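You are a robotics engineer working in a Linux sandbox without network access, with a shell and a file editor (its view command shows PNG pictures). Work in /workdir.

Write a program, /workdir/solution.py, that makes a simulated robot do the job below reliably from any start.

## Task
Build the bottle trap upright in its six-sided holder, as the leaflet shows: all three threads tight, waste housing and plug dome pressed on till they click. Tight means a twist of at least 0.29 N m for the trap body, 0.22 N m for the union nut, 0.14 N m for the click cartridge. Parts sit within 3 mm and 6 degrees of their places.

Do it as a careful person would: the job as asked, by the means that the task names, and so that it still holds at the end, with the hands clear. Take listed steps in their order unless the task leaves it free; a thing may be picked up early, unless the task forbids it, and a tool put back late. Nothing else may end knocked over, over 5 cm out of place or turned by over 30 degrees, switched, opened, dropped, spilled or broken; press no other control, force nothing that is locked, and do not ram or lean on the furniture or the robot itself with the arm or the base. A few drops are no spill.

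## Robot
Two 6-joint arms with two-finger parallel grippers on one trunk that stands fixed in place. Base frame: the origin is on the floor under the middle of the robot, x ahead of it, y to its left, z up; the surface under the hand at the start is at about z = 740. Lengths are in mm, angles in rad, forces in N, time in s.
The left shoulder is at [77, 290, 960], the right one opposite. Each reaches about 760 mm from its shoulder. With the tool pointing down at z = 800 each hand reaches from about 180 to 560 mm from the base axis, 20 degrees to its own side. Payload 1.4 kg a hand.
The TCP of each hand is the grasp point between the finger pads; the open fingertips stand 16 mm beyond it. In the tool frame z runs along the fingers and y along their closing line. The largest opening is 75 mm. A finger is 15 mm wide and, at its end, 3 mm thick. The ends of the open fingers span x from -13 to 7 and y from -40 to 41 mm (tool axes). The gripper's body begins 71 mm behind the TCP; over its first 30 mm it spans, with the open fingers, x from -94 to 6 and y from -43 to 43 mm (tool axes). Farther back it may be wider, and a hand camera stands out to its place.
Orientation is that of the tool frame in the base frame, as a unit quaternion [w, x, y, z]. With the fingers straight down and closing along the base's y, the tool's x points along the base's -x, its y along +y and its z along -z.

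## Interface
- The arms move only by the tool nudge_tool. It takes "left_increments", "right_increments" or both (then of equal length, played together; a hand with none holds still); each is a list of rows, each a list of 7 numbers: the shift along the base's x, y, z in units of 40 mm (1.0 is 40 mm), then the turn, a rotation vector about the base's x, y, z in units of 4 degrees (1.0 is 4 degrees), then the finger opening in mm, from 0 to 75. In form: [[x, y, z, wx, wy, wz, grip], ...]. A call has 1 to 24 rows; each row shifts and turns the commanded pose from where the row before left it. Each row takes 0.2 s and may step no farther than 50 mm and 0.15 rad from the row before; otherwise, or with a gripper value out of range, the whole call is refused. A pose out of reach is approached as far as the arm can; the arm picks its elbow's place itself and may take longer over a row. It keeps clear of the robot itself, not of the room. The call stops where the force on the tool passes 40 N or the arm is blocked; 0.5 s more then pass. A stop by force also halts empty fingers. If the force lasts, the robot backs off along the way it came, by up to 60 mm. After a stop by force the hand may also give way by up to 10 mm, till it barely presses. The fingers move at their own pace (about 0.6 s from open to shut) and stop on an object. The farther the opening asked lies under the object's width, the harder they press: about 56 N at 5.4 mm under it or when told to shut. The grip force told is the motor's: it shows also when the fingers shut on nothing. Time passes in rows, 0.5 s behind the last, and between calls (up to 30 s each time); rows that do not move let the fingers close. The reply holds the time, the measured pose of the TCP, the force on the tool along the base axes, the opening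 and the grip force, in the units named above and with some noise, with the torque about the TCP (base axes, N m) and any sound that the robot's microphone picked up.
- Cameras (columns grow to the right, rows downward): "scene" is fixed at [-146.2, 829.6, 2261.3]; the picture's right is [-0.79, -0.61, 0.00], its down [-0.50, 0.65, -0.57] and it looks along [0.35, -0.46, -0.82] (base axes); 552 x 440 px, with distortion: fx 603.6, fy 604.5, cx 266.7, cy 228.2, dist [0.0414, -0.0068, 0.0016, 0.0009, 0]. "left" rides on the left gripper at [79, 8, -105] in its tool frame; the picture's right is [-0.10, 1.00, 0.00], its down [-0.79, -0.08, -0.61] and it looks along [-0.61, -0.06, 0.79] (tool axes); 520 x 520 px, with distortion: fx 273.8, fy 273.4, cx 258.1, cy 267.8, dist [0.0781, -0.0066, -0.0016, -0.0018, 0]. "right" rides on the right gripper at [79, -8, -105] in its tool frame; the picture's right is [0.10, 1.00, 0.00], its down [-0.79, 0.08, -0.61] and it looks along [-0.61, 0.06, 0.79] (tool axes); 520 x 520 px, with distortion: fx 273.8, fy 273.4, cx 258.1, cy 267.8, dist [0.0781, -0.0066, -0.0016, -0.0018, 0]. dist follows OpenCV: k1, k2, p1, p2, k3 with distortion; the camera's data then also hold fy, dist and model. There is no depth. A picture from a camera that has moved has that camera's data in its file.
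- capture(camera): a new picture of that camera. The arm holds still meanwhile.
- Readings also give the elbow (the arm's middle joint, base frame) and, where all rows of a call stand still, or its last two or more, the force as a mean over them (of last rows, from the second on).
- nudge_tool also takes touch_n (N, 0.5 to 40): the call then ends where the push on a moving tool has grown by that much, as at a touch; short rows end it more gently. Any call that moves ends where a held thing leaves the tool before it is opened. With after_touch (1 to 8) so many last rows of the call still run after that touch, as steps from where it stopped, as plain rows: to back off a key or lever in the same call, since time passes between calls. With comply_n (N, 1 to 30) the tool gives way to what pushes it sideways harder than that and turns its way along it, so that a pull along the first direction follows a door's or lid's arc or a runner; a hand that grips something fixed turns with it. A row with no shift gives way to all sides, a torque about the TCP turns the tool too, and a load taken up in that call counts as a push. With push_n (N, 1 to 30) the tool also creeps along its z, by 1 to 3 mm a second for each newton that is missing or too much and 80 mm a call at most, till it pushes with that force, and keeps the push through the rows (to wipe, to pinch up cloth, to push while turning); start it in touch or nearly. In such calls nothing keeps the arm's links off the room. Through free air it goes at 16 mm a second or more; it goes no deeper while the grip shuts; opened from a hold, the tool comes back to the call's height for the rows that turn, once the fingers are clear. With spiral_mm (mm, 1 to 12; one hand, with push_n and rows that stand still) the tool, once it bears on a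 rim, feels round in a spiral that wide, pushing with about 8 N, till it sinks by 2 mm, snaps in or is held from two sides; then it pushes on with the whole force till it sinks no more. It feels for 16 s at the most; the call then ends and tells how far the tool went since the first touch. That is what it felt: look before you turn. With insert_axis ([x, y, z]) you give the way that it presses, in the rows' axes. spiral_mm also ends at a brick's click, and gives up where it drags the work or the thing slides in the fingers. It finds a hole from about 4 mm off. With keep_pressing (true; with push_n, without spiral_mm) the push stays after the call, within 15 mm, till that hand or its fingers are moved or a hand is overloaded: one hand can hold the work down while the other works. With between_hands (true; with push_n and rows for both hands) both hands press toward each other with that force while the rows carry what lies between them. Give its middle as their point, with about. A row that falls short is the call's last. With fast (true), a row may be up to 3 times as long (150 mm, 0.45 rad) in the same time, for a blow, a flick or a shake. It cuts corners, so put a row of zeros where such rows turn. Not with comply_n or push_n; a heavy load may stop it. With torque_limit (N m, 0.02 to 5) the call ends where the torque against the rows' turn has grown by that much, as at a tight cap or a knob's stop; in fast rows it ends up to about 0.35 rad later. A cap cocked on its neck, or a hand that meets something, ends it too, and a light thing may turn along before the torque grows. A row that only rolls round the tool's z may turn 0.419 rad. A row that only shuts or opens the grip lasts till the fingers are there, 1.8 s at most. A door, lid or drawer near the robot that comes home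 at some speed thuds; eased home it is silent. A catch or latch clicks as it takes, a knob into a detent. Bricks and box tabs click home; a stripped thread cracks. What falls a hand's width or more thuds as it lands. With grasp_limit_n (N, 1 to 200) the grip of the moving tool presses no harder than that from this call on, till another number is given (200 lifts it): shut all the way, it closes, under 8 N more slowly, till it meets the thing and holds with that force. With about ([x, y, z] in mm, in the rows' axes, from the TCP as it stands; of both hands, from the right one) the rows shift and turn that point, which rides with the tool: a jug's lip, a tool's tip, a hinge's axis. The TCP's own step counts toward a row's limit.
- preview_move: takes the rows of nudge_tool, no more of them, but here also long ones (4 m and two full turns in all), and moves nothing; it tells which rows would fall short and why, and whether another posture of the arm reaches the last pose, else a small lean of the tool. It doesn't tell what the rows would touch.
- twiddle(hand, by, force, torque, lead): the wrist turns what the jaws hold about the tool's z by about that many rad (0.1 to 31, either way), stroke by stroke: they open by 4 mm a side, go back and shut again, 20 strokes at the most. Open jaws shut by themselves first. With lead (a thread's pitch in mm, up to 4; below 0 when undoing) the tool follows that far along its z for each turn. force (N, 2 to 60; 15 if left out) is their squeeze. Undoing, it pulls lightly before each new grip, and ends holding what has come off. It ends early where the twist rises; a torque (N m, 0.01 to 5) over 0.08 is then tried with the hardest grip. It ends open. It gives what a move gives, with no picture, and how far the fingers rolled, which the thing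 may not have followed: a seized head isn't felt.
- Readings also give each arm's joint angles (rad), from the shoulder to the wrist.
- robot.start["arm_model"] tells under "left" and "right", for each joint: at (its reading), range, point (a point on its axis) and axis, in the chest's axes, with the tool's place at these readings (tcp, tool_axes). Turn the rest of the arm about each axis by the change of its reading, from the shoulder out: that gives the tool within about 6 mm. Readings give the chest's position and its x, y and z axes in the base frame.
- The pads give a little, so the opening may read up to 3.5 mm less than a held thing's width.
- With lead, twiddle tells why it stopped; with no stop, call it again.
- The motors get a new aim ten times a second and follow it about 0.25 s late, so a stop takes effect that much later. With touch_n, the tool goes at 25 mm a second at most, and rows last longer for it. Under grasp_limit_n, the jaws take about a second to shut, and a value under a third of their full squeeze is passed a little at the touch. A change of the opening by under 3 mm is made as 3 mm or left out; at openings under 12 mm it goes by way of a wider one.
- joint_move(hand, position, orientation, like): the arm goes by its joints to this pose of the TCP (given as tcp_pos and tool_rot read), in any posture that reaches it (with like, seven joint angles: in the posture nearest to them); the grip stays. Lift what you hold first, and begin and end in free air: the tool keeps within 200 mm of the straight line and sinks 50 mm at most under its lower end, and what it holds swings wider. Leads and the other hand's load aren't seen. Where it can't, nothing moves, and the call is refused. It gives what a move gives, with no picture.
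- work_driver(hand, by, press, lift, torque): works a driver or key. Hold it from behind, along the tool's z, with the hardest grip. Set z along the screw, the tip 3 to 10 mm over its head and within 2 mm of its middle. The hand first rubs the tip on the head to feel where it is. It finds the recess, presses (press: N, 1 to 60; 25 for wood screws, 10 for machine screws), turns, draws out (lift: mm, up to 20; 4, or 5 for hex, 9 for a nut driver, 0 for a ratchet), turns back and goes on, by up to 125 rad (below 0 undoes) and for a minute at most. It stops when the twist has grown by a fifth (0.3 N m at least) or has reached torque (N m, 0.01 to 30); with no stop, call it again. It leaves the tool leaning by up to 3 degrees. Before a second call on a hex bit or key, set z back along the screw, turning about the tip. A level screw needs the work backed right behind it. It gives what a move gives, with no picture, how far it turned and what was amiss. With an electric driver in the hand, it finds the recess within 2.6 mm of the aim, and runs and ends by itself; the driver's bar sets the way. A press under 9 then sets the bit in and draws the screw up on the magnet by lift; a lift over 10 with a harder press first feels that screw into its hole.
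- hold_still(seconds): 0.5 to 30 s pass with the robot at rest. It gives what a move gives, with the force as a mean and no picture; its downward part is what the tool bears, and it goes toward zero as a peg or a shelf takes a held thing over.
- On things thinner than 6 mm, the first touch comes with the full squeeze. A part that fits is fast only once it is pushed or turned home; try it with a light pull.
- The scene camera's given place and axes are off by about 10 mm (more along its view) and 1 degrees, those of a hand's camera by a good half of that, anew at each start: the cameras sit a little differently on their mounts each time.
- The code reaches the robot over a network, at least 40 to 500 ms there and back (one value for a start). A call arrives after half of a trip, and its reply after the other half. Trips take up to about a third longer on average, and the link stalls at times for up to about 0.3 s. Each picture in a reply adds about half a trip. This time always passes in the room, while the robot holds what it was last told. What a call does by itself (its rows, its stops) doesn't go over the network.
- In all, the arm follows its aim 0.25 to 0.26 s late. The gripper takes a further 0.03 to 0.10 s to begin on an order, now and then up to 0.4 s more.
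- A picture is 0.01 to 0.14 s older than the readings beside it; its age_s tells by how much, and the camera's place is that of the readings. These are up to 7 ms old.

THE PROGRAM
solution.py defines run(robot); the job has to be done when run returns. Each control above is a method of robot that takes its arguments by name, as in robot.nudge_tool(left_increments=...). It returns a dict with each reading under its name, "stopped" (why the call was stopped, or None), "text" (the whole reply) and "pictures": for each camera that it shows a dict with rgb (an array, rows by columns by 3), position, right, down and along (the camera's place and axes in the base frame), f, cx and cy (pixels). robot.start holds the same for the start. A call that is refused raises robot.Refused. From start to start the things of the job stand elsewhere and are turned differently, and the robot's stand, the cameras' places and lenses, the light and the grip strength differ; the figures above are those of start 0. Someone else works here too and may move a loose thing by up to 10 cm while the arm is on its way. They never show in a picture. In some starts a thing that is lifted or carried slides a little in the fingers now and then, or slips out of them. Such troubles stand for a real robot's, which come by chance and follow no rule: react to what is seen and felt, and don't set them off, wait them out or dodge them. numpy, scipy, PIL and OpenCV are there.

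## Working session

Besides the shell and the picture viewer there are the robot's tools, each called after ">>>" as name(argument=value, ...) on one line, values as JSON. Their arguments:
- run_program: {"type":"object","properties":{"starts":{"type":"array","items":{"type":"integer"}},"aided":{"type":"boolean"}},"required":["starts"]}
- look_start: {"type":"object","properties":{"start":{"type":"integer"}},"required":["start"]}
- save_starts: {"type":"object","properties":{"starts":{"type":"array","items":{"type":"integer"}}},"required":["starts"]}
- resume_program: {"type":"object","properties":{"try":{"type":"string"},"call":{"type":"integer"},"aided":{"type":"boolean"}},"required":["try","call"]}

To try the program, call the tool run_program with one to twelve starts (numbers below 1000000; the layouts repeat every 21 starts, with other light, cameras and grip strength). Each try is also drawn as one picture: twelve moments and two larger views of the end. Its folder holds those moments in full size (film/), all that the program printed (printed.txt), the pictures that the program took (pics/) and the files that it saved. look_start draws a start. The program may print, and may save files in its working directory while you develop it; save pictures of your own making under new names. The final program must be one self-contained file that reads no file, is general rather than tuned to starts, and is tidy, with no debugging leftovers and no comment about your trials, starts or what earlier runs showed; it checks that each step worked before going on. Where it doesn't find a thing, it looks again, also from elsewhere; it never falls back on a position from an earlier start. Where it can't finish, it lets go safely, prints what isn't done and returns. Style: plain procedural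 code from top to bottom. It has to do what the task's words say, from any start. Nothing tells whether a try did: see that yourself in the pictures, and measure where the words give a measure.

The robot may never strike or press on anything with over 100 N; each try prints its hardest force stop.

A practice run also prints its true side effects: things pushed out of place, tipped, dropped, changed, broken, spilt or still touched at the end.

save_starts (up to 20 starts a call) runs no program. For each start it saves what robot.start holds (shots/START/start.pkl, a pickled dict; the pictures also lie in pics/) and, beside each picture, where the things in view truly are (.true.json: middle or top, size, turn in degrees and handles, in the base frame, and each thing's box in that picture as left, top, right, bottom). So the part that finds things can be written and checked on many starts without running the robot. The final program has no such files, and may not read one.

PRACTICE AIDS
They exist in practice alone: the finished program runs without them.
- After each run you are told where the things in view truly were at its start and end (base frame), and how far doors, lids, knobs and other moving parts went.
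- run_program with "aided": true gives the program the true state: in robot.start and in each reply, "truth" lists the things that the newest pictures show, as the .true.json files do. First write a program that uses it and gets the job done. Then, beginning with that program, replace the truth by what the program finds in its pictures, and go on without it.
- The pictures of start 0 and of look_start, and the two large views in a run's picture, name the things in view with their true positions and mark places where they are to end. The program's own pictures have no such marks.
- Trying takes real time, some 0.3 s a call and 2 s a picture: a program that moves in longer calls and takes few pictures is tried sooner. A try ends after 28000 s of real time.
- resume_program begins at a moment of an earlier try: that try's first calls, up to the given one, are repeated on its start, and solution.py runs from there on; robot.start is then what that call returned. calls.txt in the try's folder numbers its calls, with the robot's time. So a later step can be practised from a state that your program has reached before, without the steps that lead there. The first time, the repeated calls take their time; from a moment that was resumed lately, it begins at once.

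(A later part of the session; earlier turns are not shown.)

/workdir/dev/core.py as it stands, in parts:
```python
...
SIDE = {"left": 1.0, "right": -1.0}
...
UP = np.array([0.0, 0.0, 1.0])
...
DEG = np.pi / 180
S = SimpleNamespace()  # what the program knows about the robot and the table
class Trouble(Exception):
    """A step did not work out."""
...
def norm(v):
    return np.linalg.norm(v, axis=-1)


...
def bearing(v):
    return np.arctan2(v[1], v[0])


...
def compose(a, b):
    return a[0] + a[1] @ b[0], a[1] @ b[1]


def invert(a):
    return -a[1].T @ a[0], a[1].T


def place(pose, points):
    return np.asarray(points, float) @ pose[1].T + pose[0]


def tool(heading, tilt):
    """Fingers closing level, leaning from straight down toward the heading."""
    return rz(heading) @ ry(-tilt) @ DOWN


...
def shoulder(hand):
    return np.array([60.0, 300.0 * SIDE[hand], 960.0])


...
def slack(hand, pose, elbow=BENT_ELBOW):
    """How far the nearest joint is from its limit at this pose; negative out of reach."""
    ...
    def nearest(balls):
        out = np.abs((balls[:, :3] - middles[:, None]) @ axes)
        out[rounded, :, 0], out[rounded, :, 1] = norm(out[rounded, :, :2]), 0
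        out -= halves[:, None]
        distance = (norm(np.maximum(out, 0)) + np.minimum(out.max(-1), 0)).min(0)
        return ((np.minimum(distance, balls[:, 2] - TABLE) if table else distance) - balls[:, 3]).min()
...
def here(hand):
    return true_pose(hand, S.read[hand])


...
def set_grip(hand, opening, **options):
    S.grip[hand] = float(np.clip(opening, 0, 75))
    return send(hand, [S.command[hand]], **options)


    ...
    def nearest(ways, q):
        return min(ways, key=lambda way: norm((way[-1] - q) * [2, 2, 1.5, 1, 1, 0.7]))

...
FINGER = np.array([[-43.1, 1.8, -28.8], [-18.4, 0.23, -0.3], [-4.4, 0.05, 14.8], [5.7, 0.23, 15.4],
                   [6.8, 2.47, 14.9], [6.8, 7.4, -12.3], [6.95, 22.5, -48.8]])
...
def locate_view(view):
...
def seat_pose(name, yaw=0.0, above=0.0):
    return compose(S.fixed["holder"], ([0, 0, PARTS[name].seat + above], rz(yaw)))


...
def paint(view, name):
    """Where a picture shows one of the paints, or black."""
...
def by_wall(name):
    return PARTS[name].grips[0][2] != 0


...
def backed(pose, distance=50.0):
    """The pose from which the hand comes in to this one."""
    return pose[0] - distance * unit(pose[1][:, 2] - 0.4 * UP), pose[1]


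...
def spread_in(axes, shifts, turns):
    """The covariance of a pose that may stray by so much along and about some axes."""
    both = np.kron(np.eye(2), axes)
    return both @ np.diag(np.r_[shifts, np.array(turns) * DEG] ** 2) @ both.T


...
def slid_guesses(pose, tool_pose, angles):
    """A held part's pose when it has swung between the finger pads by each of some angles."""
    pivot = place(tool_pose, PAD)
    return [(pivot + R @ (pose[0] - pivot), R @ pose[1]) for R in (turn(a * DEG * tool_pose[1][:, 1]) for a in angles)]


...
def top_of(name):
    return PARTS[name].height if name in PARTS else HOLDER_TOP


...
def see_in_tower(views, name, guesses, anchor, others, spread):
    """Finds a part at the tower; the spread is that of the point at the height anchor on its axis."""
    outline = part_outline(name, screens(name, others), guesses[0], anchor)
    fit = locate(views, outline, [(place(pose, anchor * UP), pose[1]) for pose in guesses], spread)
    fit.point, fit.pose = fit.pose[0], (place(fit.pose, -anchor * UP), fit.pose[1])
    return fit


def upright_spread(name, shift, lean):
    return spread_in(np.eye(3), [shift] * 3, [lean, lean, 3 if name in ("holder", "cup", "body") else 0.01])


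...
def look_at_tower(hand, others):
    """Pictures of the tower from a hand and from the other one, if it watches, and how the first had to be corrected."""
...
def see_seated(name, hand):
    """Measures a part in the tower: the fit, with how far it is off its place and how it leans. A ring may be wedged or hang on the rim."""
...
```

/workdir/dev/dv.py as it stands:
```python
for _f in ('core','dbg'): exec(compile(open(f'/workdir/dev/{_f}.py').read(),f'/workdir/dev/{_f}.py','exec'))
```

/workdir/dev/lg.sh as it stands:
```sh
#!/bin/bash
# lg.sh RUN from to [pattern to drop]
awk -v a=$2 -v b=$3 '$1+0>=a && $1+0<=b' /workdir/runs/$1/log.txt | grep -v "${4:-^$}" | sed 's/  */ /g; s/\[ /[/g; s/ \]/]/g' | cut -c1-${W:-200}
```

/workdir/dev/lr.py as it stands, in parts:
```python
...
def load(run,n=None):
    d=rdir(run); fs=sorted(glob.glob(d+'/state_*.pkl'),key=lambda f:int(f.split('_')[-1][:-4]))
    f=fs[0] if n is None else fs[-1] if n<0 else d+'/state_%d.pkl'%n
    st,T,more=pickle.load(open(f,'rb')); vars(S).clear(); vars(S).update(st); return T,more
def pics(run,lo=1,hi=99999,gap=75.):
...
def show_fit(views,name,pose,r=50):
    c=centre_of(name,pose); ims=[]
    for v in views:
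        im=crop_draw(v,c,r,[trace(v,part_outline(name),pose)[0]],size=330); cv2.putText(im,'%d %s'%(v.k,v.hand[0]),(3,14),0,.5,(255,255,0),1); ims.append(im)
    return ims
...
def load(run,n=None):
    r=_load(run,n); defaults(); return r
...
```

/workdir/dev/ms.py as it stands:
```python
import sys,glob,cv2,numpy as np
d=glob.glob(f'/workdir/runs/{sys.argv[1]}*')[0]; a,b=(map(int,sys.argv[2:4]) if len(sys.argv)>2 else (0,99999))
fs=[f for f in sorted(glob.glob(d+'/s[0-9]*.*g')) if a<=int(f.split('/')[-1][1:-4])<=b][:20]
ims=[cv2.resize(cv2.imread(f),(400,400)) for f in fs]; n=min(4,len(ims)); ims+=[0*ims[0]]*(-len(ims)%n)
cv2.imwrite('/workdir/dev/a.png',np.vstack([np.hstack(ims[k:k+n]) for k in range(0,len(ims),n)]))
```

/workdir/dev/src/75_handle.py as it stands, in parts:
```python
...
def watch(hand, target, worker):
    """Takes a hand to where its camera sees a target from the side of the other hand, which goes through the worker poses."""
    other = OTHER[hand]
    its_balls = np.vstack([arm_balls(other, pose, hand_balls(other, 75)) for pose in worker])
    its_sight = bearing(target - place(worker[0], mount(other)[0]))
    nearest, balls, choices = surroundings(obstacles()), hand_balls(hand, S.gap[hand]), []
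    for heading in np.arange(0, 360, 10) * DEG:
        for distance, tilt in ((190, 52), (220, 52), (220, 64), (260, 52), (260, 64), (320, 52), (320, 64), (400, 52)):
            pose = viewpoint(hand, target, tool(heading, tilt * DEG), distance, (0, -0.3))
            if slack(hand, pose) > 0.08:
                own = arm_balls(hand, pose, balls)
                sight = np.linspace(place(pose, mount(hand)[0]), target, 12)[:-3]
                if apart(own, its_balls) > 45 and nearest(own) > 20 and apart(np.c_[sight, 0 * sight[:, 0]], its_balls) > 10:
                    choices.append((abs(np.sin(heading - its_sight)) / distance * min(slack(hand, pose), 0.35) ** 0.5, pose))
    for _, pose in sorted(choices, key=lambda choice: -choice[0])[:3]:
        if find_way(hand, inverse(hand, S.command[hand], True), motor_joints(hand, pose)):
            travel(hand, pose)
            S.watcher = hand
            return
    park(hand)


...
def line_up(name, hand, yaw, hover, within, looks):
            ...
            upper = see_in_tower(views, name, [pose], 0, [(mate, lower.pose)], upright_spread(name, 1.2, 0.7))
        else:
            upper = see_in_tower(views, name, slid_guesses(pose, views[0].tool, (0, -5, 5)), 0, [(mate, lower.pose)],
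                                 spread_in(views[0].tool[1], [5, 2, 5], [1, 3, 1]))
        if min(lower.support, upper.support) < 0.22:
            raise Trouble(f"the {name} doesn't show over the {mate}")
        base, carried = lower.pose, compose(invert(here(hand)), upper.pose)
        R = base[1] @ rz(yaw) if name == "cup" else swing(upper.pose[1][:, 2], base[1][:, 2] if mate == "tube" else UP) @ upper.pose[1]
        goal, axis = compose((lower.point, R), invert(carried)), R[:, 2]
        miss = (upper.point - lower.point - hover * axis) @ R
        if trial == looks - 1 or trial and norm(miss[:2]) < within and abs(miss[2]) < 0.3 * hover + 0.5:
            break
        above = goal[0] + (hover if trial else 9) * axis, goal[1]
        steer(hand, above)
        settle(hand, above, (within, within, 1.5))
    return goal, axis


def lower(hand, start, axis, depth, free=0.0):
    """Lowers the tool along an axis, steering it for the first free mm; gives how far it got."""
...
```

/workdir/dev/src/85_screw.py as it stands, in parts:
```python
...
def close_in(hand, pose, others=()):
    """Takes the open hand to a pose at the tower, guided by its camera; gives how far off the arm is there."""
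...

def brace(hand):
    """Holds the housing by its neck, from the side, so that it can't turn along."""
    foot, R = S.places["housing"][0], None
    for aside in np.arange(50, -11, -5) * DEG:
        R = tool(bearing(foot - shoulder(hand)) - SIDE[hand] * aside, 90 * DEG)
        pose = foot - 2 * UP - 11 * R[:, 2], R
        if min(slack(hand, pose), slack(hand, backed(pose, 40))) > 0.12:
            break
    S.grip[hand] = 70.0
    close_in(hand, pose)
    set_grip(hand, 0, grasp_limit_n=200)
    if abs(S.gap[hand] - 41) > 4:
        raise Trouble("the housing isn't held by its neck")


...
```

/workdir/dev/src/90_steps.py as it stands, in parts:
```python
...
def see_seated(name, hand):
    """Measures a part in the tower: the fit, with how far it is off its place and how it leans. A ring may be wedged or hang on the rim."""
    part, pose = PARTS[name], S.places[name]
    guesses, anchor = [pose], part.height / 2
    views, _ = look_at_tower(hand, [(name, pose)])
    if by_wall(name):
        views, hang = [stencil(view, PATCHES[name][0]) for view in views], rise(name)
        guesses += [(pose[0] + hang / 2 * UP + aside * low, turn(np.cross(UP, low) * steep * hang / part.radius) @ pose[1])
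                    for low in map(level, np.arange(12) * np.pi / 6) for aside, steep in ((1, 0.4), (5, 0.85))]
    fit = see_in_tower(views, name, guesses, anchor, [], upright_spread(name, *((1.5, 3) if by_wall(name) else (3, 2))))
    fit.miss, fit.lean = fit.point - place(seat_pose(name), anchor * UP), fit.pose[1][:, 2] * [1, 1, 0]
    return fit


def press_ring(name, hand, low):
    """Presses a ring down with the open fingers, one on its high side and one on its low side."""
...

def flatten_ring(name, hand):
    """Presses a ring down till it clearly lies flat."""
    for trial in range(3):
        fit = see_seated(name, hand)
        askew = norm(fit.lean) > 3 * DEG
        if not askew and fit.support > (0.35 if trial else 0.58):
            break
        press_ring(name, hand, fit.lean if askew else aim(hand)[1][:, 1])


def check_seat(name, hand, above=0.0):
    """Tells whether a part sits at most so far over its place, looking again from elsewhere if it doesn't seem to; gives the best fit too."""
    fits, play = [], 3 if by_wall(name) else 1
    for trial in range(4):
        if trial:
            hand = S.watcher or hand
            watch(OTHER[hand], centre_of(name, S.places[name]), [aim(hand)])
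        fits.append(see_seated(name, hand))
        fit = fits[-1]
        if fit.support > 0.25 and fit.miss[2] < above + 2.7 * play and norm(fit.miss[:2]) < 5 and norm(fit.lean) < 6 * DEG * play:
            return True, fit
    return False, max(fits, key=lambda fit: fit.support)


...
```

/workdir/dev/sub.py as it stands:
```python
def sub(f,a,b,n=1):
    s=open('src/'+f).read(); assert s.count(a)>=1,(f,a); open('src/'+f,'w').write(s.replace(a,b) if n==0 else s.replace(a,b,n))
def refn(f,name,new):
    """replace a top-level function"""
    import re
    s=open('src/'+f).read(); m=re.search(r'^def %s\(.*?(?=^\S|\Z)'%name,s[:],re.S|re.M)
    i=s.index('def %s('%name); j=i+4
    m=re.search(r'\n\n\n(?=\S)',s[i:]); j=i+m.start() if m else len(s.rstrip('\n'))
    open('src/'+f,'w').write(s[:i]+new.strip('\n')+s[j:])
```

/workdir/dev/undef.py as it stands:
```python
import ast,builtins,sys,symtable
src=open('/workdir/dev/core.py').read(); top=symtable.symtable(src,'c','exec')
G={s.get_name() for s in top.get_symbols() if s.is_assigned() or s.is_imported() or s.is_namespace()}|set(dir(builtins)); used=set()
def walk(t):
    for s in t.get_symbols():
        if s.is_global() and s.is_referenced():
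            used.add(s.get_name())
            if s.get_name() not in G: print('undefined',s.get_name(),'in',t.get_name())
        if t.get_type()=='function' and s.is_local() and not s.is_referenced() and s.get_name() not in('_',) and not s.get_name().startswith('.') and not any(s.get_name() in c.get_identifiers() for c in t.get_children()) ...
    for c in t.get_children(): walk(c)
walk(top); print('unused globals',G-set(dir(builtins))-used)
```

```bash
cd /workdir/dev && export OMP_NUM_THREADS=1 && cat > t22.py <<'E'
exec(open('lr.py').read())
np.set_printoptions(suppress=True,linewidth=200,precision=1)
ims=[]
for run,st,n in (('049_start58',177,179),('049_start43',196,198)):
    load(run,st); V=pics(run,n-1,n,14.); S.watcher=V[1].hand; S.read[V[0].hand]=V[0].read
    Q=list(V); look=lambda h: Q.pop(0)
    f=see_seated('seal',V[0].hand); print([v.registered for v in V],f.support,f.miss)
    ims+=show_fit(V,'seal',f.pose,60)
    W=[SimpleNamespace(**{**vars(v),'rgb':np.uint8(np.dstack([255*paint(v,'black')]*3))}) for v in V]
    ims+=show_fit(W,'seal',f.pose,60)
cv2.imwrite('a.png',np.vstack([np.hstack(ims[:4]),np.hstack(ims[4:])])[...,::-1])
E
ls ../runs/049_start58/state_1* ../runs/049_start43/state_1* | tr '\n' ' '; python3 t22.py
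```

```text
../runs/049_start43/state_103.pkl ../runs/049_start43/state_141.pkl ../runs/049_start43/state_143.pkl ../runs/049_start43/state_165.pkl ../runs/049_start43/state_196.pkl ../runs/049_start58/state_111.pkl ../runs/049_start58/state_138.pkl ../runs/049_start58/state_140.pkl ../runs/049_start58/state_162.pkl ../runs/049_start58/state_177.pkl ../runs/049_start58/state_198.pkl [True, np.False_] 0.4346919886339384 [ 1.3 -0.1  0.6]
[True, True] 0.33328880751035905 [ 0.1 -0.5  7.9]
```

View /workdir/dev/a.png

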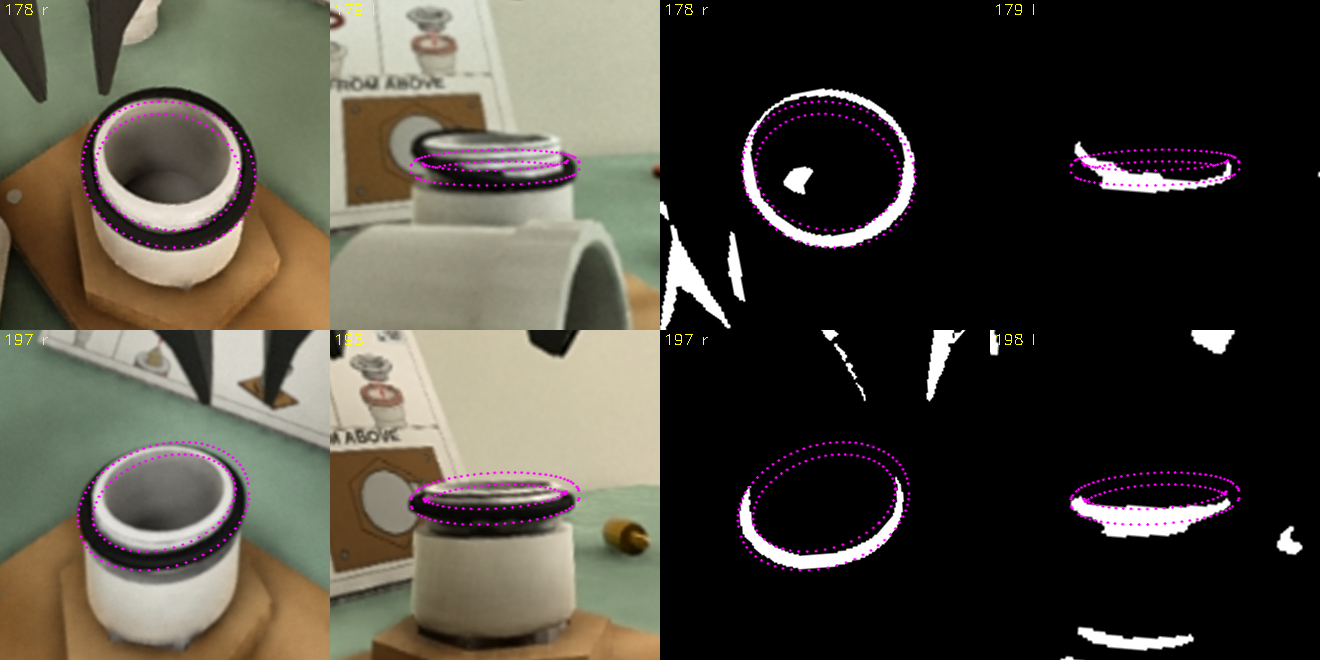

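```bash
cd /workdir/dev && export OMP_NUM_THREADS=1 && cp -r src /tmp/src_bak5 && cat sub.py && python3 - <<'E'
exec(open('sub.py').read())
refn('90_steps.py','flatten_ring','''def flatten_ring(name, hand):
    """Presses a ring down that is wedged on its way."""
    for _ in range(3):
        fit = see_seated(name, hand)
        if not fit.centred or fit.miss[2] < 2.7:
            break
        press_ring(name, hand, fit.lean)
''')
sub('90_steps.py','''    fit.miss, fit.lean = fit.point - place(seat_pose(name), anchor * UP), fit.pose[1][:, 2] * [1, 1, 0]
''','''    fit.miss, fit.lean = fit.point - place(seat_pose(name), anchor * UP), fit.pose[1][:, 2] * [1, 1, 0]
    fit.centred = fit.support > 0.26 and norm(fit.miss[:2]) < (2.8 if by_wall(name) else 5)
''')
sub('90_steps.py','''if fit.support > 0.25 and fit.miss[2] < above + 2.7 * play and norm(fit.miss[:2]) < 5 and norm(fit.lean) < 6 * DEG * play:''','''if fit.centred and fit.miss[2] < above + 2.7 * play and norm(fit.lean) < 6 * DEG * play:''')
sub('75_handle.py','''        goal, axis = compose((lower.point, R), invert(carried)), R[:, 2]
''','''        goal, axis = compose((lower.point, R), invert(carried)), R[:, 2]
        hover = max(hover, 1.5 - place(invert(carried), FINGER[2:5])[:, 2].min() * by_wall(name))
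''')
sub('75_handle.py','''        above = goal[0] + (hover if trial else 9) * axis, goal[1]''','''        above = goal[0] + (hover if trial else max(hover + 2, 9)) * axis, goal[1]''')
sub('75_handle.py','''                    choices.append((abs(np.sin(heading - its_sight)) / distance * min(slack(hand, pose), 0.35) ** 0.5, pose))''',
'''                    unbarred = 0.4 + (nearest(np.c_[sight - np.linspace(0, 30, 9)[:, None] * UP, 0 * sight[:, 0]]) > 3)
                    choices.append((abs(np.sin(heading - its_sight)) * unbarred / distance * min(slack(hand, pose), 0.35) ** 0.5, pose))''')
refn('85_screw.py','brace','''def brace(hand):
    """Holds the housing by its neck, from the side, so that it can't turn along."""
    foot, choices = S.places["housing"][0], []
    for aside in np.arange(0, 51, 5) * DEG:
        R = tool(bearing(foot - shoulder(hand)) - SIDE[hand] * aside, 90 * DEG)
        pose = foot - 2 * UP - 11 * R[:, 2], R
        choices.append((min(slack(hand, pose), slack(hand, backed(pose, 40)), 0.12) + 0.01 * aside, pose))
    S.grip[hand] = 70.0
    close_in(hand, max(choices, key=lambda choice: choice[0])[1])
    set_grip(hand, 0, grasp_limit_n=200)
    if abs(S.gap[hand] - 41) > 4:
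        raise Trouble("the housing isn't held by its neck")
''')
E
./build.sh xlog.py; python3 undef.py | grep -v "unused local"; W=170 ./lg.sh 049_start43 700 800 'reg '
```

```text
def sub(f,a,b,n=1):
    s=open('src/'+f).read(); assert s.count(a)>=1,(f,a); open('src/'+f,'w').write(s.replace(a,b) if n==0 else s.replace(a,b,n))
def refn(f,name,new):
    """replace a top-level function"""
    import re
    s=open('src/'+f).read(); m=re.search(r'^def %s\(.*?(?=^\S|\Z)'%name,s[:],re.S|re.M)
    i=s.index('def %s('%name); j=i+4
    m=re.search(r'\n\n\n(?=\S)',s[i:]); j=i+m.start() if m else len(s.rstrip('\n'))
    open('src/'+f,'w').write(s[:i]+new.strip('\n')+s[j:])
unused globals {'run'}
 707 see housing 0.67(0.63)/271 moved [0.1 0.2 0.] at [0.2 0.2 217.] lean [0.8 0.4] T[housing [520.0, 0.0] yaw -124.0 tilt 0 z [908.0, 957.0]]
 707 see strainer 0.52(0.51)/237 moved [-1.8 1.7 0.2] at [-1.3 1.7 225.9] lean [0.1 -0.1] T[strainer [518.0, 1.0] yaw 174.0 tilt 1 z [965.0, 988.0]]
 711 see housing 0.66(0.61)/266 moved [0.2 0. 0.] at [0.4 0.3 217.] lean [0.9 0.5] T[housing [520.0, 0.0] yaw -124.0 tilt 0 z [908.0, 957.0]]
 711 see strainer 0.52(0.51)/237 moved [-0. -0.4 0.5] at [0. -0.7 225.] lean [0. 0.1] T[strainer [520.0, -1.0] yaw 174.0 tilt 1 z [964.0, 987.0]]
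 714 see housing 0.64(0.59)/268 moved [0.1 0.1 -0.] at [0.5 0.3 217.] lean [1. 0.6] T[housing [520.0, 0.0] yaw -124.0 tilt 0 z [908.0, 957.0]]
 714 see strainer 0.54(0.53)/242 moved [0.1 -0. 0.1] at [1.2 -0.1 224.3] lean [-0.3 -0.2] T[strainer [521.0, -1.0] yaw 174.0 tilt 1 z [963.0, 987.0]]
 721 lowered 9.1 of 6.0 at [519.3 -1. 976.7] lag [0.9 -0.6 1.4] F [4.5, 2.5, 2.0] T [0.0, 0.03, 0.0] gap 57.8
 724 ===== check_seat strainer right t958 cpu132
 726 see strainer 0.58(0.53)/264 moved [-0.5 0.1 0.1] at [-0.5 0.1 212.1] lean [1.3 0.] T[strainer [521.0, 0.0] yaw 175.0 tilt 0 z [941.0, 963.0]]
 726 SEAT strainer 0.58 [-0.5 0.1 0.1] [1.3 0.]
 726 ===== build_in cartridge t958 cpu133
 726 direct cartridge 84 0.00
 726 ===== shift_part cartridge t958 cpu134
 726 move cartridge 0.42 [310. -333. 751.]
 726 take cartridge right 1 [-90. 126. 0.] q2 0.98
 729 resting cartridge 14 0.60/77 [4.8 -5.5 -2.2] [-0.1 -0.1 -1.] T[cartridge [644.0, -232.0] yaw 151.0 tilt 90 z [740.0, 762.0]]
 733 resting cartridge 4 0.61/75 [-0.5 -0.9 0.] [-0. -0.1 0.6] T[cartridge [644.0, -232.0] yaw 151.0 tilt 90 z [740.0, 762.0]]
 737 held cartridge 0.40/75 [-0.2 0. -0.1] [-0. 0. -0.] gap 20.9 T[cartridge [630.0, -225.0] yaw 57.0 tilt 90 z [778.0, 803.0]]
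 737 taken True gap 20.9
 748 lowered 13.9 of 14.0 at [315.8 -356.2 756.4] lag [3.5 -0.3 -1.5] F [-6.5, 10.8, 34.3] T [-0.07, 0.4, -0.19] gap 20.9
 750 !! stopped in row 1 (right hand): the force on the tool passed its limit at 47 N (the readings are from after the stop); the commanded pose is now the measured one s
 752 resting cartridge 20 0.75/77 [-15.2 -3.2 -1.2] [-0.6 -0.2 -0.8] T[cartridge [303.0, -358.0] yaw -159.0 tilt 90 z [737.0, 764.0]]
 752 direct cartridge 643 0.66
 752 take cartridge right 0 [-90. 60. 0.] q2 1.81
 755 resting cartridge 14 0.60/73 [-3.8 7.5 0.8] [0.8 0.3 0.8] T[cartridge [303.0, -358.0] yaw -159.0 tilt 90 z [737.0, 764.0]]
 761 resting cartridge 4 0.61/76 [0.4 -0.2 2.2] [1.2 0.5 0.6] T[cartridge [303.0, -358.0] yaw -159.0 tilt 90 z [737.0, 764.0]]
 762 resting cartridge 4 0.62/76 [0.2 -0. 1.1] [0.5 0.2 -0.3] T[cartridge [303.0, -358.0] yaw -159.0 tilt 90 z [737.0, 764.0]]
 766 held cartridge 0.68/73 [-4.7 0. 4.2] [0. -6. -0.] gap 20.6 T[cartridge [312.0, -372.0] yaw -159.0 tilt 89 z [781.0, 809.0]]
 766 taken True gap 20.6
 766 ===== put_in cartridge right t1011 cpu143
 769 watch left [438. 97. 1010.]
 771 see strainer 0.60(0.57)/270 moved [0.2 0.6 0.] at [0.2 0.6 223.] lean [0.6 0.1] T[strainer [521.0, 0.0] yaw 175.0 tilt 0 z [941.0, 963.0]]
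 771 see cartridge 0.56(0.54)/118 moved [-4.7 -3.4 0.9] at [-12.9 -5.3 241.7] lean [5.3 3.4] T[cartridge [508.0, -5.0] yaw -72.0 tilt 5 z [981.0, 1041.0]]
 775 see strainer 0.56(0.49)/268 moved [0.1 0.2 0.1] at [0.3 0.7 223.1] lean [0.9 0.2] T[strainer [521.0, 0.0] yaw 175.0 tilt 0 z [941.0, 963.0]]
 775 see cartridge 0.57(0.57)/121 moved [-0.1 -0.1 0.1] at [0.1 0.8 231.4] lean [0.1 0.2] T[cartridge [519.0, 0.0] yaw -72.0 tilt 1 z [971.0, 1030.0]]
 790 lowered 35.4 of 34.0 at [516.4 -2.7 980.7] lag [2.7 0.6 -0.3] F [-1.3, -0.1, 2.4] T [-0.13, 0.14, 0.01] gap 20.6
 793 ===== check_seat cartridge right t1043 cpu146
 795 see cartridge 0.55(0.54)/89 moved [1.5 1.1 -1.3] at [1.5 1.1 218.7] lean [0.6 0.4] T[cartridge [521.0, 0.0] yaw -72.0 tilt 0 z [931.0, 989.0]]
 795 SEAT cartridge 0.55 [1.5 1.1 3.7] [0.6 0.4]
 795 ===== tighten cartridge t1043 cpu147
```

```bash
cd /workdir/runs && grep -h "lowered" 049_*/log.txt 046_*/log.txt | sed 's/  */ /g; s/\[ /[/g; s/ \]/]/g' | awk '{print}' | python3 -c "
import sys,re
for l in sys.stdin:
    m=re.search(r'lowered (\S+) of (\S+) at \[(.*?)\] lag \[(.*?)\] F \[(.*?)\]',l)
    F=[float(x) for x in m.group(5).split(',')]
    if F[2]>11: print(l.split()[0],m.group(1),m.group(2),m.group(3),'lag',m.group(4),F)
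"; grep -c lowered 049_*/log.txt; cd ../dev;  W=190 ./lg.sh 049_start46 1285 1420 'reg '
```

```text
748 13.9 14.0 315.8 -356.2 756.4 lag 3.5 -0.3 -1.5 [-6.5, 10.8, 34.3]
698 13.2 14.0 350.1 302.7 757.5 lag 0.8 -1.4 -3.7 [-4.9, 4.9, 20.8]
144 13.3 14.0 318.7 -437.1 764.5 lag -1.8 1.4 -4.4 [-6.8, 3.3, 21.6]
739 13.1 14.0 324.7 -277.3 756.8 lag 1.9 -0.4 -3. [0.4, 0.3, 19.3]
242 10.6 14.0 339.4 -60.8 775. lag 1.3 2.5 -4.1 [-2.1, -2.1, 12.9]
049_start43/log.txt:11
049_start44/log.txt:11
049_start46/log.txt:38
049_start47/log.txt:41
049_start48/log.txt:11
049_start58/log.txt:8
1291 lowered 10.2 of 6.0 at [514.8 104.4 976.5] lag [-0.2 -1.9 1.1] F [2.2, -0.4, 1.1] T [0.02, 0.01, 0.03] gap 57.6
1294 ===== check_seat strainer left t1522 cpu220
1296 see strainer 0.60(0.56)/268 moved [0.2 0.5 0.2] at [0.2 0.5 212.2] lean [0.4 0.6] T[strainer [521.0, 100.0] yaw -5.0 tilt 1 z [941.0, 964.0]]
1296 SEAT strainer 0.60 [0.2 0.5 0.2] [0.4 0.6]
1296 ===== build_in cartridge t1522 cpu221
1296 direct cartridge 148 0.19
1296 ===== shift_part cartridge t1522 cpu222
1296 move cartridge 0.17 [304. 64. 751.]
1296 take cartridge right 2 [102. -48. 16.] q2 0.75
1299 resting cartridge 14 0.73/74 [1.1 7.6 -1.6] [1.2 -0.2 -0.2] T[cartridge [638.0, -213.0] yaw 82.0 tilt 90 z [740.0, 762.0]]
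1308 resting cartridge 4 0.81/70 [-0.5 0.1 1.1] [-0. 0. 1.1] T[cartridge [638.0, -213.0] yaw 82.0 tilt 90 z [740.0, 762.0]]
1315 held cartridge 0.67/68 [-1.6 0. -1.1] [0. 0. 0.] gap 20.8 T[cartridge [634.0, -234.0] yaw 157.0 tilt 89 z [781.0, 808.0]]
1315 taken True gap 20.8
1329 lowered 10.9 of 14.0 at [327.6 23.7 758.7] lag [1.3 -1.3 -1.5] F [0.1, -1.6, 5.6] T [-0.12, 0.06, 0.01] gap 20.8
1333 resting cartridge 20 0.79/74 [9.8 6. -1.7] [-0.8 -0.5 0.4] T[cartridge [332.0, 42.0] yaw 33.0 tilt 90 z [736.0, 767.0]]
1333 direct cartridge 975 0.58
1333 take cartridge left 0 [-90. 78. 0.] q2 1.19
1338 resting cartridge 14 0.60/77 [-0.2 -4.6 0.4] [0.7 0.5 0.7] T[cartridge [332.0, 42.0] yaw 33.0 tilt 90 z [736.0, 767.0]]
1344 resting cartridge 4 0.68/86 [-0.9 -0.4 0.8] [-0.5 -0.3 -0.3] T[cartridge [332.0, 42.0] yaw 33.0 tilt 90 z [736.0, 767.0]]
1354 held cartridge 0.52/82 [0.1 0.3 0.7] [0. 0.4 -0.1] gap 20.5 T[cartridge [335.0, 38.0] yaw 32.0 tilt 90 z [789.0, 820.0]]
1354 taken True gap 20.5
1354 ===== put_in cartridge left t1598 cpu230
1358 watch right [454. -16. 1011.]
1360 see strainer 0.52(0.51)/241 moved [0.5 0.6 0.2] at [0.5 0.6 223.2] lean [0.1 0.1] T[strainer [521.0, 100.0] yaw -5.0 tilt 1 z [941.0, 964.0]]
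1360 see cartridge 0.64(0.62)/137 moved [-0.8 -0.6 -3.8] at [-5. 0.7 241.5] lean [-0.7 0.6] T[cartridge [514.0, 101.0] yaw 111.0 tilt 2 z [981.0, 1040.0]]
1364 see strainer 0.46(0.42)/220 moved [0.1 -0.2 -0.1] at [0.6 0.4 223.2] lean [0.8 0.] T[strainer [521.0, 100.0] yaw -5.0 tilt 1 z [941.0, 964.0]]
1364 see cartridge 0.62(0.53)/137 moved [-0.6 -1.3 0.1] at [0.1 -0.7 232.5] lean [-0.5 -0.1] T[cartridge [520.0, 99.0] yaw 112.0 tilt 1 z [973.0, 1031.0]]
1368 see strainer 0.49(0.48)/220 moved [0.1 0.1 -0.2] at [0.7 0.6 223.] lean [1.2 0.] T[strainer [521.0, 100.0] yaw -5.0 tilt 1 z [941.0, 964.0]]
1368 see cartridge 0.61(0.52)/137 moved [0.2 -0.2 -0.1] at [0.8 0. 230.4] lean [0.2 0.2] T[cartridge [521.0, 101.0] yaw 111.0 tilt 1 z [971.0, 1029.0]]
1385 lowered 27.5 of 34.0 at [514.6 103.9 991.9] lag [-1.9 0.4 -7.2] F [1.9, -0.3, -0.6] T [-0.01, -0.03, -0.04] gap 20.3
1388 see strainer 0.45(0.42)/218 moved [0.1 0.1 0.2] at [0.1 0.1 223.2] lean [-0.1 0.2] T[strainer [521.0, 100.0] yaw -5.0 tilt 1 z [941.0, 964.0]]
1388 see cartridge 0.52(0.33)/145 moved [-0.9 -0.2 -5.2] at [4.8 -2.5 224.4] lean [0.8 -0.4] T[cartridge [520.0, 101.0] yaw 111.0 tilt 1 z [966.0, 1024.0]]
1392 see strainer 0.48(0.46)/231 moved [0.1 0.2 0.3] at [0.1 0.3 223.5] lean [0.2 0.1] T[strainer [521.0, 100.0] yaw -5.0 tilt 1 z [941.0, 964.0]]
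1392 see cartridge 0.35(0.26)/137 moved [0.2 0.7 0.6] at [0. 0.9 233.3] lean [0.4 0.3] T[cartridge [514.0, 104.0] yaw 111.0 tilt 1 z [974.0, 1032.0]]
1399 see strainer 0.49(0.47)/220 moved [0.2 -0.1 -0.4] at [0.4 0.2 223.2] lean [0.8 -0.] T[strainer [521.0, 100.0] yaw -5.0 tilt 1 z [941.0, 964.0]]
1399 see cartridge 0.38(0.28)/136 moved [0.4 0.6 -0.] at [0.4 1.5 230.1] lean [-0.1 0.4] T[cartridge [515.0, 105.0] yaw 111.0 tilt 1 z [971.0, 1029.0]]
1405 see strainer 0.50(0.49)/220 moved [0.3 0.1 -0.1] at [0.6 0.3 223.] lean [1.1 -0.] T[strainer [521.0, 100.0] yaw -5.0 tilt 1 z [941.0, 964.0]]
1405 see cartridge 0.37(0.27)/139 moved [-0.1 -0. 0.7] at [-0.1 0.3 229.6] lean [0.2 -0.3] T[cartridge [514.0, 103.0] yaw 111.0 tilt 2 z [970.0, 1029.0]]
1419 lowered 20.6 of 34.0 at [509.2 106.6 1000.3] lag [-3.2 -0.4 -7.9] F [0.5, -0.2, 1.7] T [0.04, 0.1, 0.03] gap 20.3
```

```bash
cd /workdir/dev;  W=150 ./lg.sh 049_start46 1358 1480 'see strainer' | sed 's/T\[cartridge//; s/yaw.*tilt/t/'; python3 ms.py 049_start46 1359 1400
```

```text
1358 watch right [454. -16. 1011.]
1360 reg l [-4.7 0.4 -0.5] 0.45/154
1360 reg r [-4.7 1.2 1.5] 0.60/295
1360 see cartridge 0.64(0.62)/137 moved [-0.8 -0.6 -3.8] at [-5. 0.7 241.5] lean [-0.7 0.6]  [514.0, 101.0] t 2 z [981.0, 1040
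1364 reg l [-4.1 -1.7 -0.1] 0.47/160
1364 reg r [-4.8 1.4 1.6] 0.61/295
1364 see cartridge 0.62(0.53)/137 moved [-0.6 -1.3 0.1] at [0.1 -0.7 232.5] lean [-0.5 -0.1]  [520.0, 99.0] t 1 z [973.0, 1031
1368 reg l [-4. -1.7 -0.] 0.45/160
1368 reg r [-4.6 1.3 1.6] 0.61/295
1368 see cartridge 0.61(0.52)/137 moved [0.2 -0.2 -0.1] at [0.8 0. 230.4] lean [0.2 0.2]  [521.0, 101.0] t 1 z [971.0, 1029.0]
1385 lowered 27.5 of 34.0 at [514.6 103.9 991.9] lag [-1.9 0.4 -7.2] F [1.9, -0.3, -0.6] T [-0.01, -0.03, -0.04] gap 20.3
1388 reg l [0.3 -4.9 -2.] 0.49/159
1388 reg r [-4.1 0.9 1.5] 0.60/295
1388 see cartridge 0.52(0.33)/145 moved [-0.9 -0.2 -5.2] at [4.8 -2.5 224.4] lean [0.8 -0.4]  [520.0, 101.0] t 1 z [966.0, 102
1392 reg l [-4. -1.7 -0.4] 0.42/167
1392 reg r [-4.2 0.8 1.5] 0.61/295
1392 see cartridge 0.35(0.26)/137 moved [0.2 0.7 0.6] at [0. 0.9 233.3] lean [0.4 0.3]  [514.0, 104.0] t 1 z [974.0, 1032.0]]
1399 reg l [-3.5 -0.6 -0.6] 0.45/163
1399 reg r [-4.4 0.7 1.5] 0.61/295
1399 see cartridge 0.38(0.28)/136 moved [0.4 0.6 -0.] at [0.4 1.5 230.1] lean [-0.1 0.4]  [515.0, 105.0] t 1 z [971.0, 1029.0]
1405 reg l [-3.5 -0.9 -0.1] 0.44/164
1405 reg r [-4.3 0.7 1.5] 0.61/295
1405 see cartridge 0.37(0.27)/139 moved [-0.1 -0. 0.7] at [-0.1 0.3 229.6] lean [0.2 -0.3]  [514.0, 103.0] t 2 z [970.0, 1029.
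1419 lowered 20.6 of 34.0 at [509.2 106.6 1000.3] lag [-3.2 -0.4 -7.9] F [0.5, -0.2, 1.7] T [0.04, 0.1, 0.03] gap 20.3
1422 reg l [-0.1 -3.3 -1.7] 0.45/164
1422 reg r [-4.2 0.8 1.4] 0.62/295
1422 see cartridge 0.48(0.28)/136 moved [0.3 -1.1 -5.2] at [-1.3 0.5 226.4] lean [-0.5 -0.3]  [513.0, 104.0] t 2 z [967.0, 102
1425 reg l [0.4 -4.5 -2.] 0.46/167
1425 reg r [-4.3 0.8 1.4] 0.62/295
1425 see cartridge 0.45(0.22)/131 moved [-0.4 -0.8 -0.6] at [0.3 -0.9 230.7] lean [-0.5 -0.2]  [515.0, 103.0] t 2 z [972.0, 10
1429 reg l [0.1 -4.9 -1.7] 0.45/171
1429 reg r [-4.3 0.8 1.4] 0.63/295
1429 see cartridge 0.45(0.24)/132 moved [-0. -0.2 0.2] at [0.4 0.5 230.8] lean [0.2 0.1]  [516.0, 105.0] t 2 z [972.0, 1031.0]
1440 lowered 22.5 of 34.0 at [509.9 107.1 1000.1] lag [-2.1 0. -8.4] F [-0.9, -0.9, 2.4] T [0.03, 0.06, 0.01] gap 20.3
1443 reg l [-0.1 -4.5 -2.] 0.46/167
1443 reg r [-4.3 0.8 1.4] 0.63/295
1443 see cartridge 0.49(0.30)/134 moved [-5.9 3. -4.] at [-7.2 5.3 227.2] lean [1.9 -1.2]  [514.0, 105.0] t 2 z [967.0, 1026.0
1447 reg l [-0.1 -3.4 -1.7] 0.46/165
1447 reg r [-4.4 1. 1.3] 0.62/295
1447 see cartridge 0.46(0.32)/137 moved [-0.1 0.1 0.6] at [-0.2 0.9 234.] lean [-0.1 -0.3]  [521.0, 102.0] t 1 z [974.0, 1033.
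1453 reg l [0.6 -4.2 -2.] 0.46/160
1453 reg r [-4.4 1.1 1.3] 0.62/295
1453 see cartridge 0.51(0.35)/137 moved [-0.2 -0.4 -0.3] at [-0.6 -0.5 229.5] lean [-0. 0.2]  [520.0, 101.0] t 0 z [970.0, 102
1456 reg l [-0.9 -4.2 -1.6] 0.43/162
1456 reg r [-4.3 1.1 1.3] 0.61/295
1456 see cartridge 0.49(0.32)/134 moved [0.3 0.7 -0.1] at [0.3 1.4 229.8] lean [-0.3 -0.3]  [520.0, 102.0] t 1 z [970.0, 1028.
1466 lowered 22.4 of 34.0 at [515.6 105.7 998.8] lag [-2.2 -0.1 -7.7] F [-0.3, -0.7, 1.8] T [0.03, 0.03, 0.0] gap 20.3
1469 reg l [0.4 -3.8 -2.5] 0.46/164
1469 reg r [-4.2 1.2 1.6] 0.61/295
1469 see cartridge 0.51(0.35)/135 moved [-6.1 2.9 -2.9] at [-1.9 2.7 227.5] lean [2.3 -0.5]  [520.0, 103.0] t 2 z [968.0, 1026
1472 reg l [0.8 -4.2 -1.9] 0.46/160
1472 reg r [-4.1 1.2 1.6] 0.62/295
1472 see cartridge 0.48(0.30)/134 moved [-0.1 0.5 -0.4] at [-0.2 0.4 232.2] lean [0.2 0.3]  [520.0, 101.0] t 1 z [972.0, 1031.
```

View /workdir/dev/a.png

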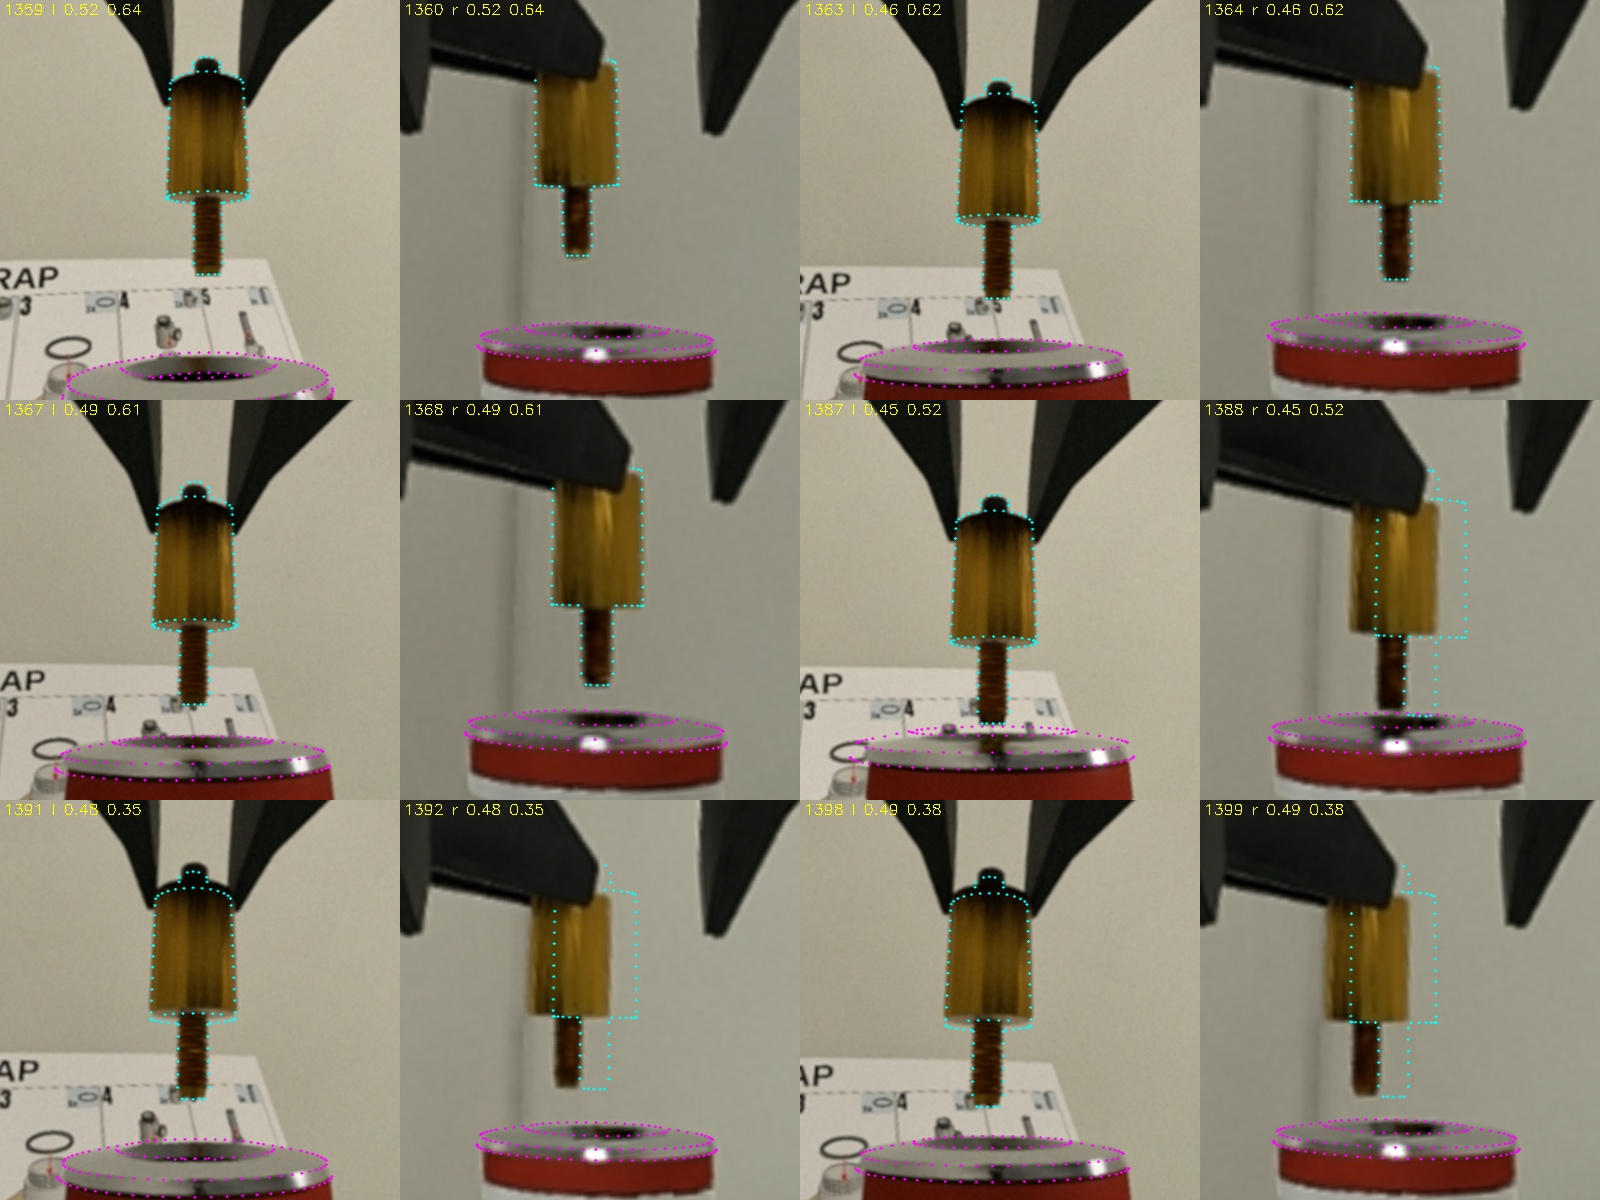

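```bash
cd /workdir/dev && export OMP_NUM_THREADS=1 && cat > t23.py <<'E'
exec(open('lr.py').read())
np.set_printoptions(suppress=True,linewidth=200,precision=1)
load('049_start46',1354); name,hand,mate='cartridge','left','strainer'
for n,tr in ((1360,(514,101,981)),(1388,(520,101,966)),(1422,(513,104,967)),(1443,(514,105,967)),(1469,(520,103,968))):
    V=pics('049_start46',n-1,n,20.4); V[1].gap=75; locate_view(V[1]); S.watcher='right'; S.read[hand]=V[0].read; S.gap[hand]=20.4
    Q=list(V); look=lambda h: Q.pop(0)
    pose=compose(here(hand),S.hold[hand].pose)
    views,shift=look_at_tower(hand,[(name,pose)]); pose=(pose[0]+shift,pose[1])
    lo=see_in_tower(views,mate,[S.places[mate]],top_of(mate),[(name,pose)],upright_spread(mate,.8,.5))
    up=see_in_tower(views,name,slid_guesses(pose,views[0].tool,(0,-5,5)),0,[(mate,lo.pose)],spread_in(views[0].tool[1],[5,2,5],[1,3,1]))
    print(n,shift,'prior',pose[0]-lo.point,'fit %.2f %.2f'%(up.support,up.least),up.point-lo.point,'truth',np.array(tr)-[521,100,963],'in tool',(np.array(tr)-[521,100,963]-pose[0]+lo.point)@views[0].tool[1])
E
python3 t23.py
```

```text
1360 [-5.  -0.4 -0.5] prior [-4.4 -0.1 22.2] fit 0.64 0.63 [-5.5 -0.1 18.2] truth [-7  1 18] in tool [ 4.7 -0.  -2. ]
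1388 [ 0.  -5.6 -2. ] prior [ 5.9 -2.7  6.6] fit 0.51 0.32 [ 4.8 -2.6  1.2] truth [-1  1  3] in tool [ 5.3  0.6 -6.7]
1422 [ 0.1 -2.7 -1.7] prior [-1.6  1.1  9. ] fit 0.47 0.25 [-1.5  0.7  3.6] truth [-8  4  4] in tool [ 6.5 -0.  -5.6]
1443 [-0.4 -5.  -2. ] prior [-1.4  1.   8.3] fit 0.49 0.28 [-2.   0.9  3. ] truth [-7  5  4] in tool [ 5.9  1.3 -5.4]
1469 [ 0.1 -4.6 -2.6] prior [ 4.5 -1.1  7.9] fit 0.44 0.17 [ 6.3 -2.5  2.5] truth [-1  3  5] in tool [ 4.5  1.6 -5.8]
```

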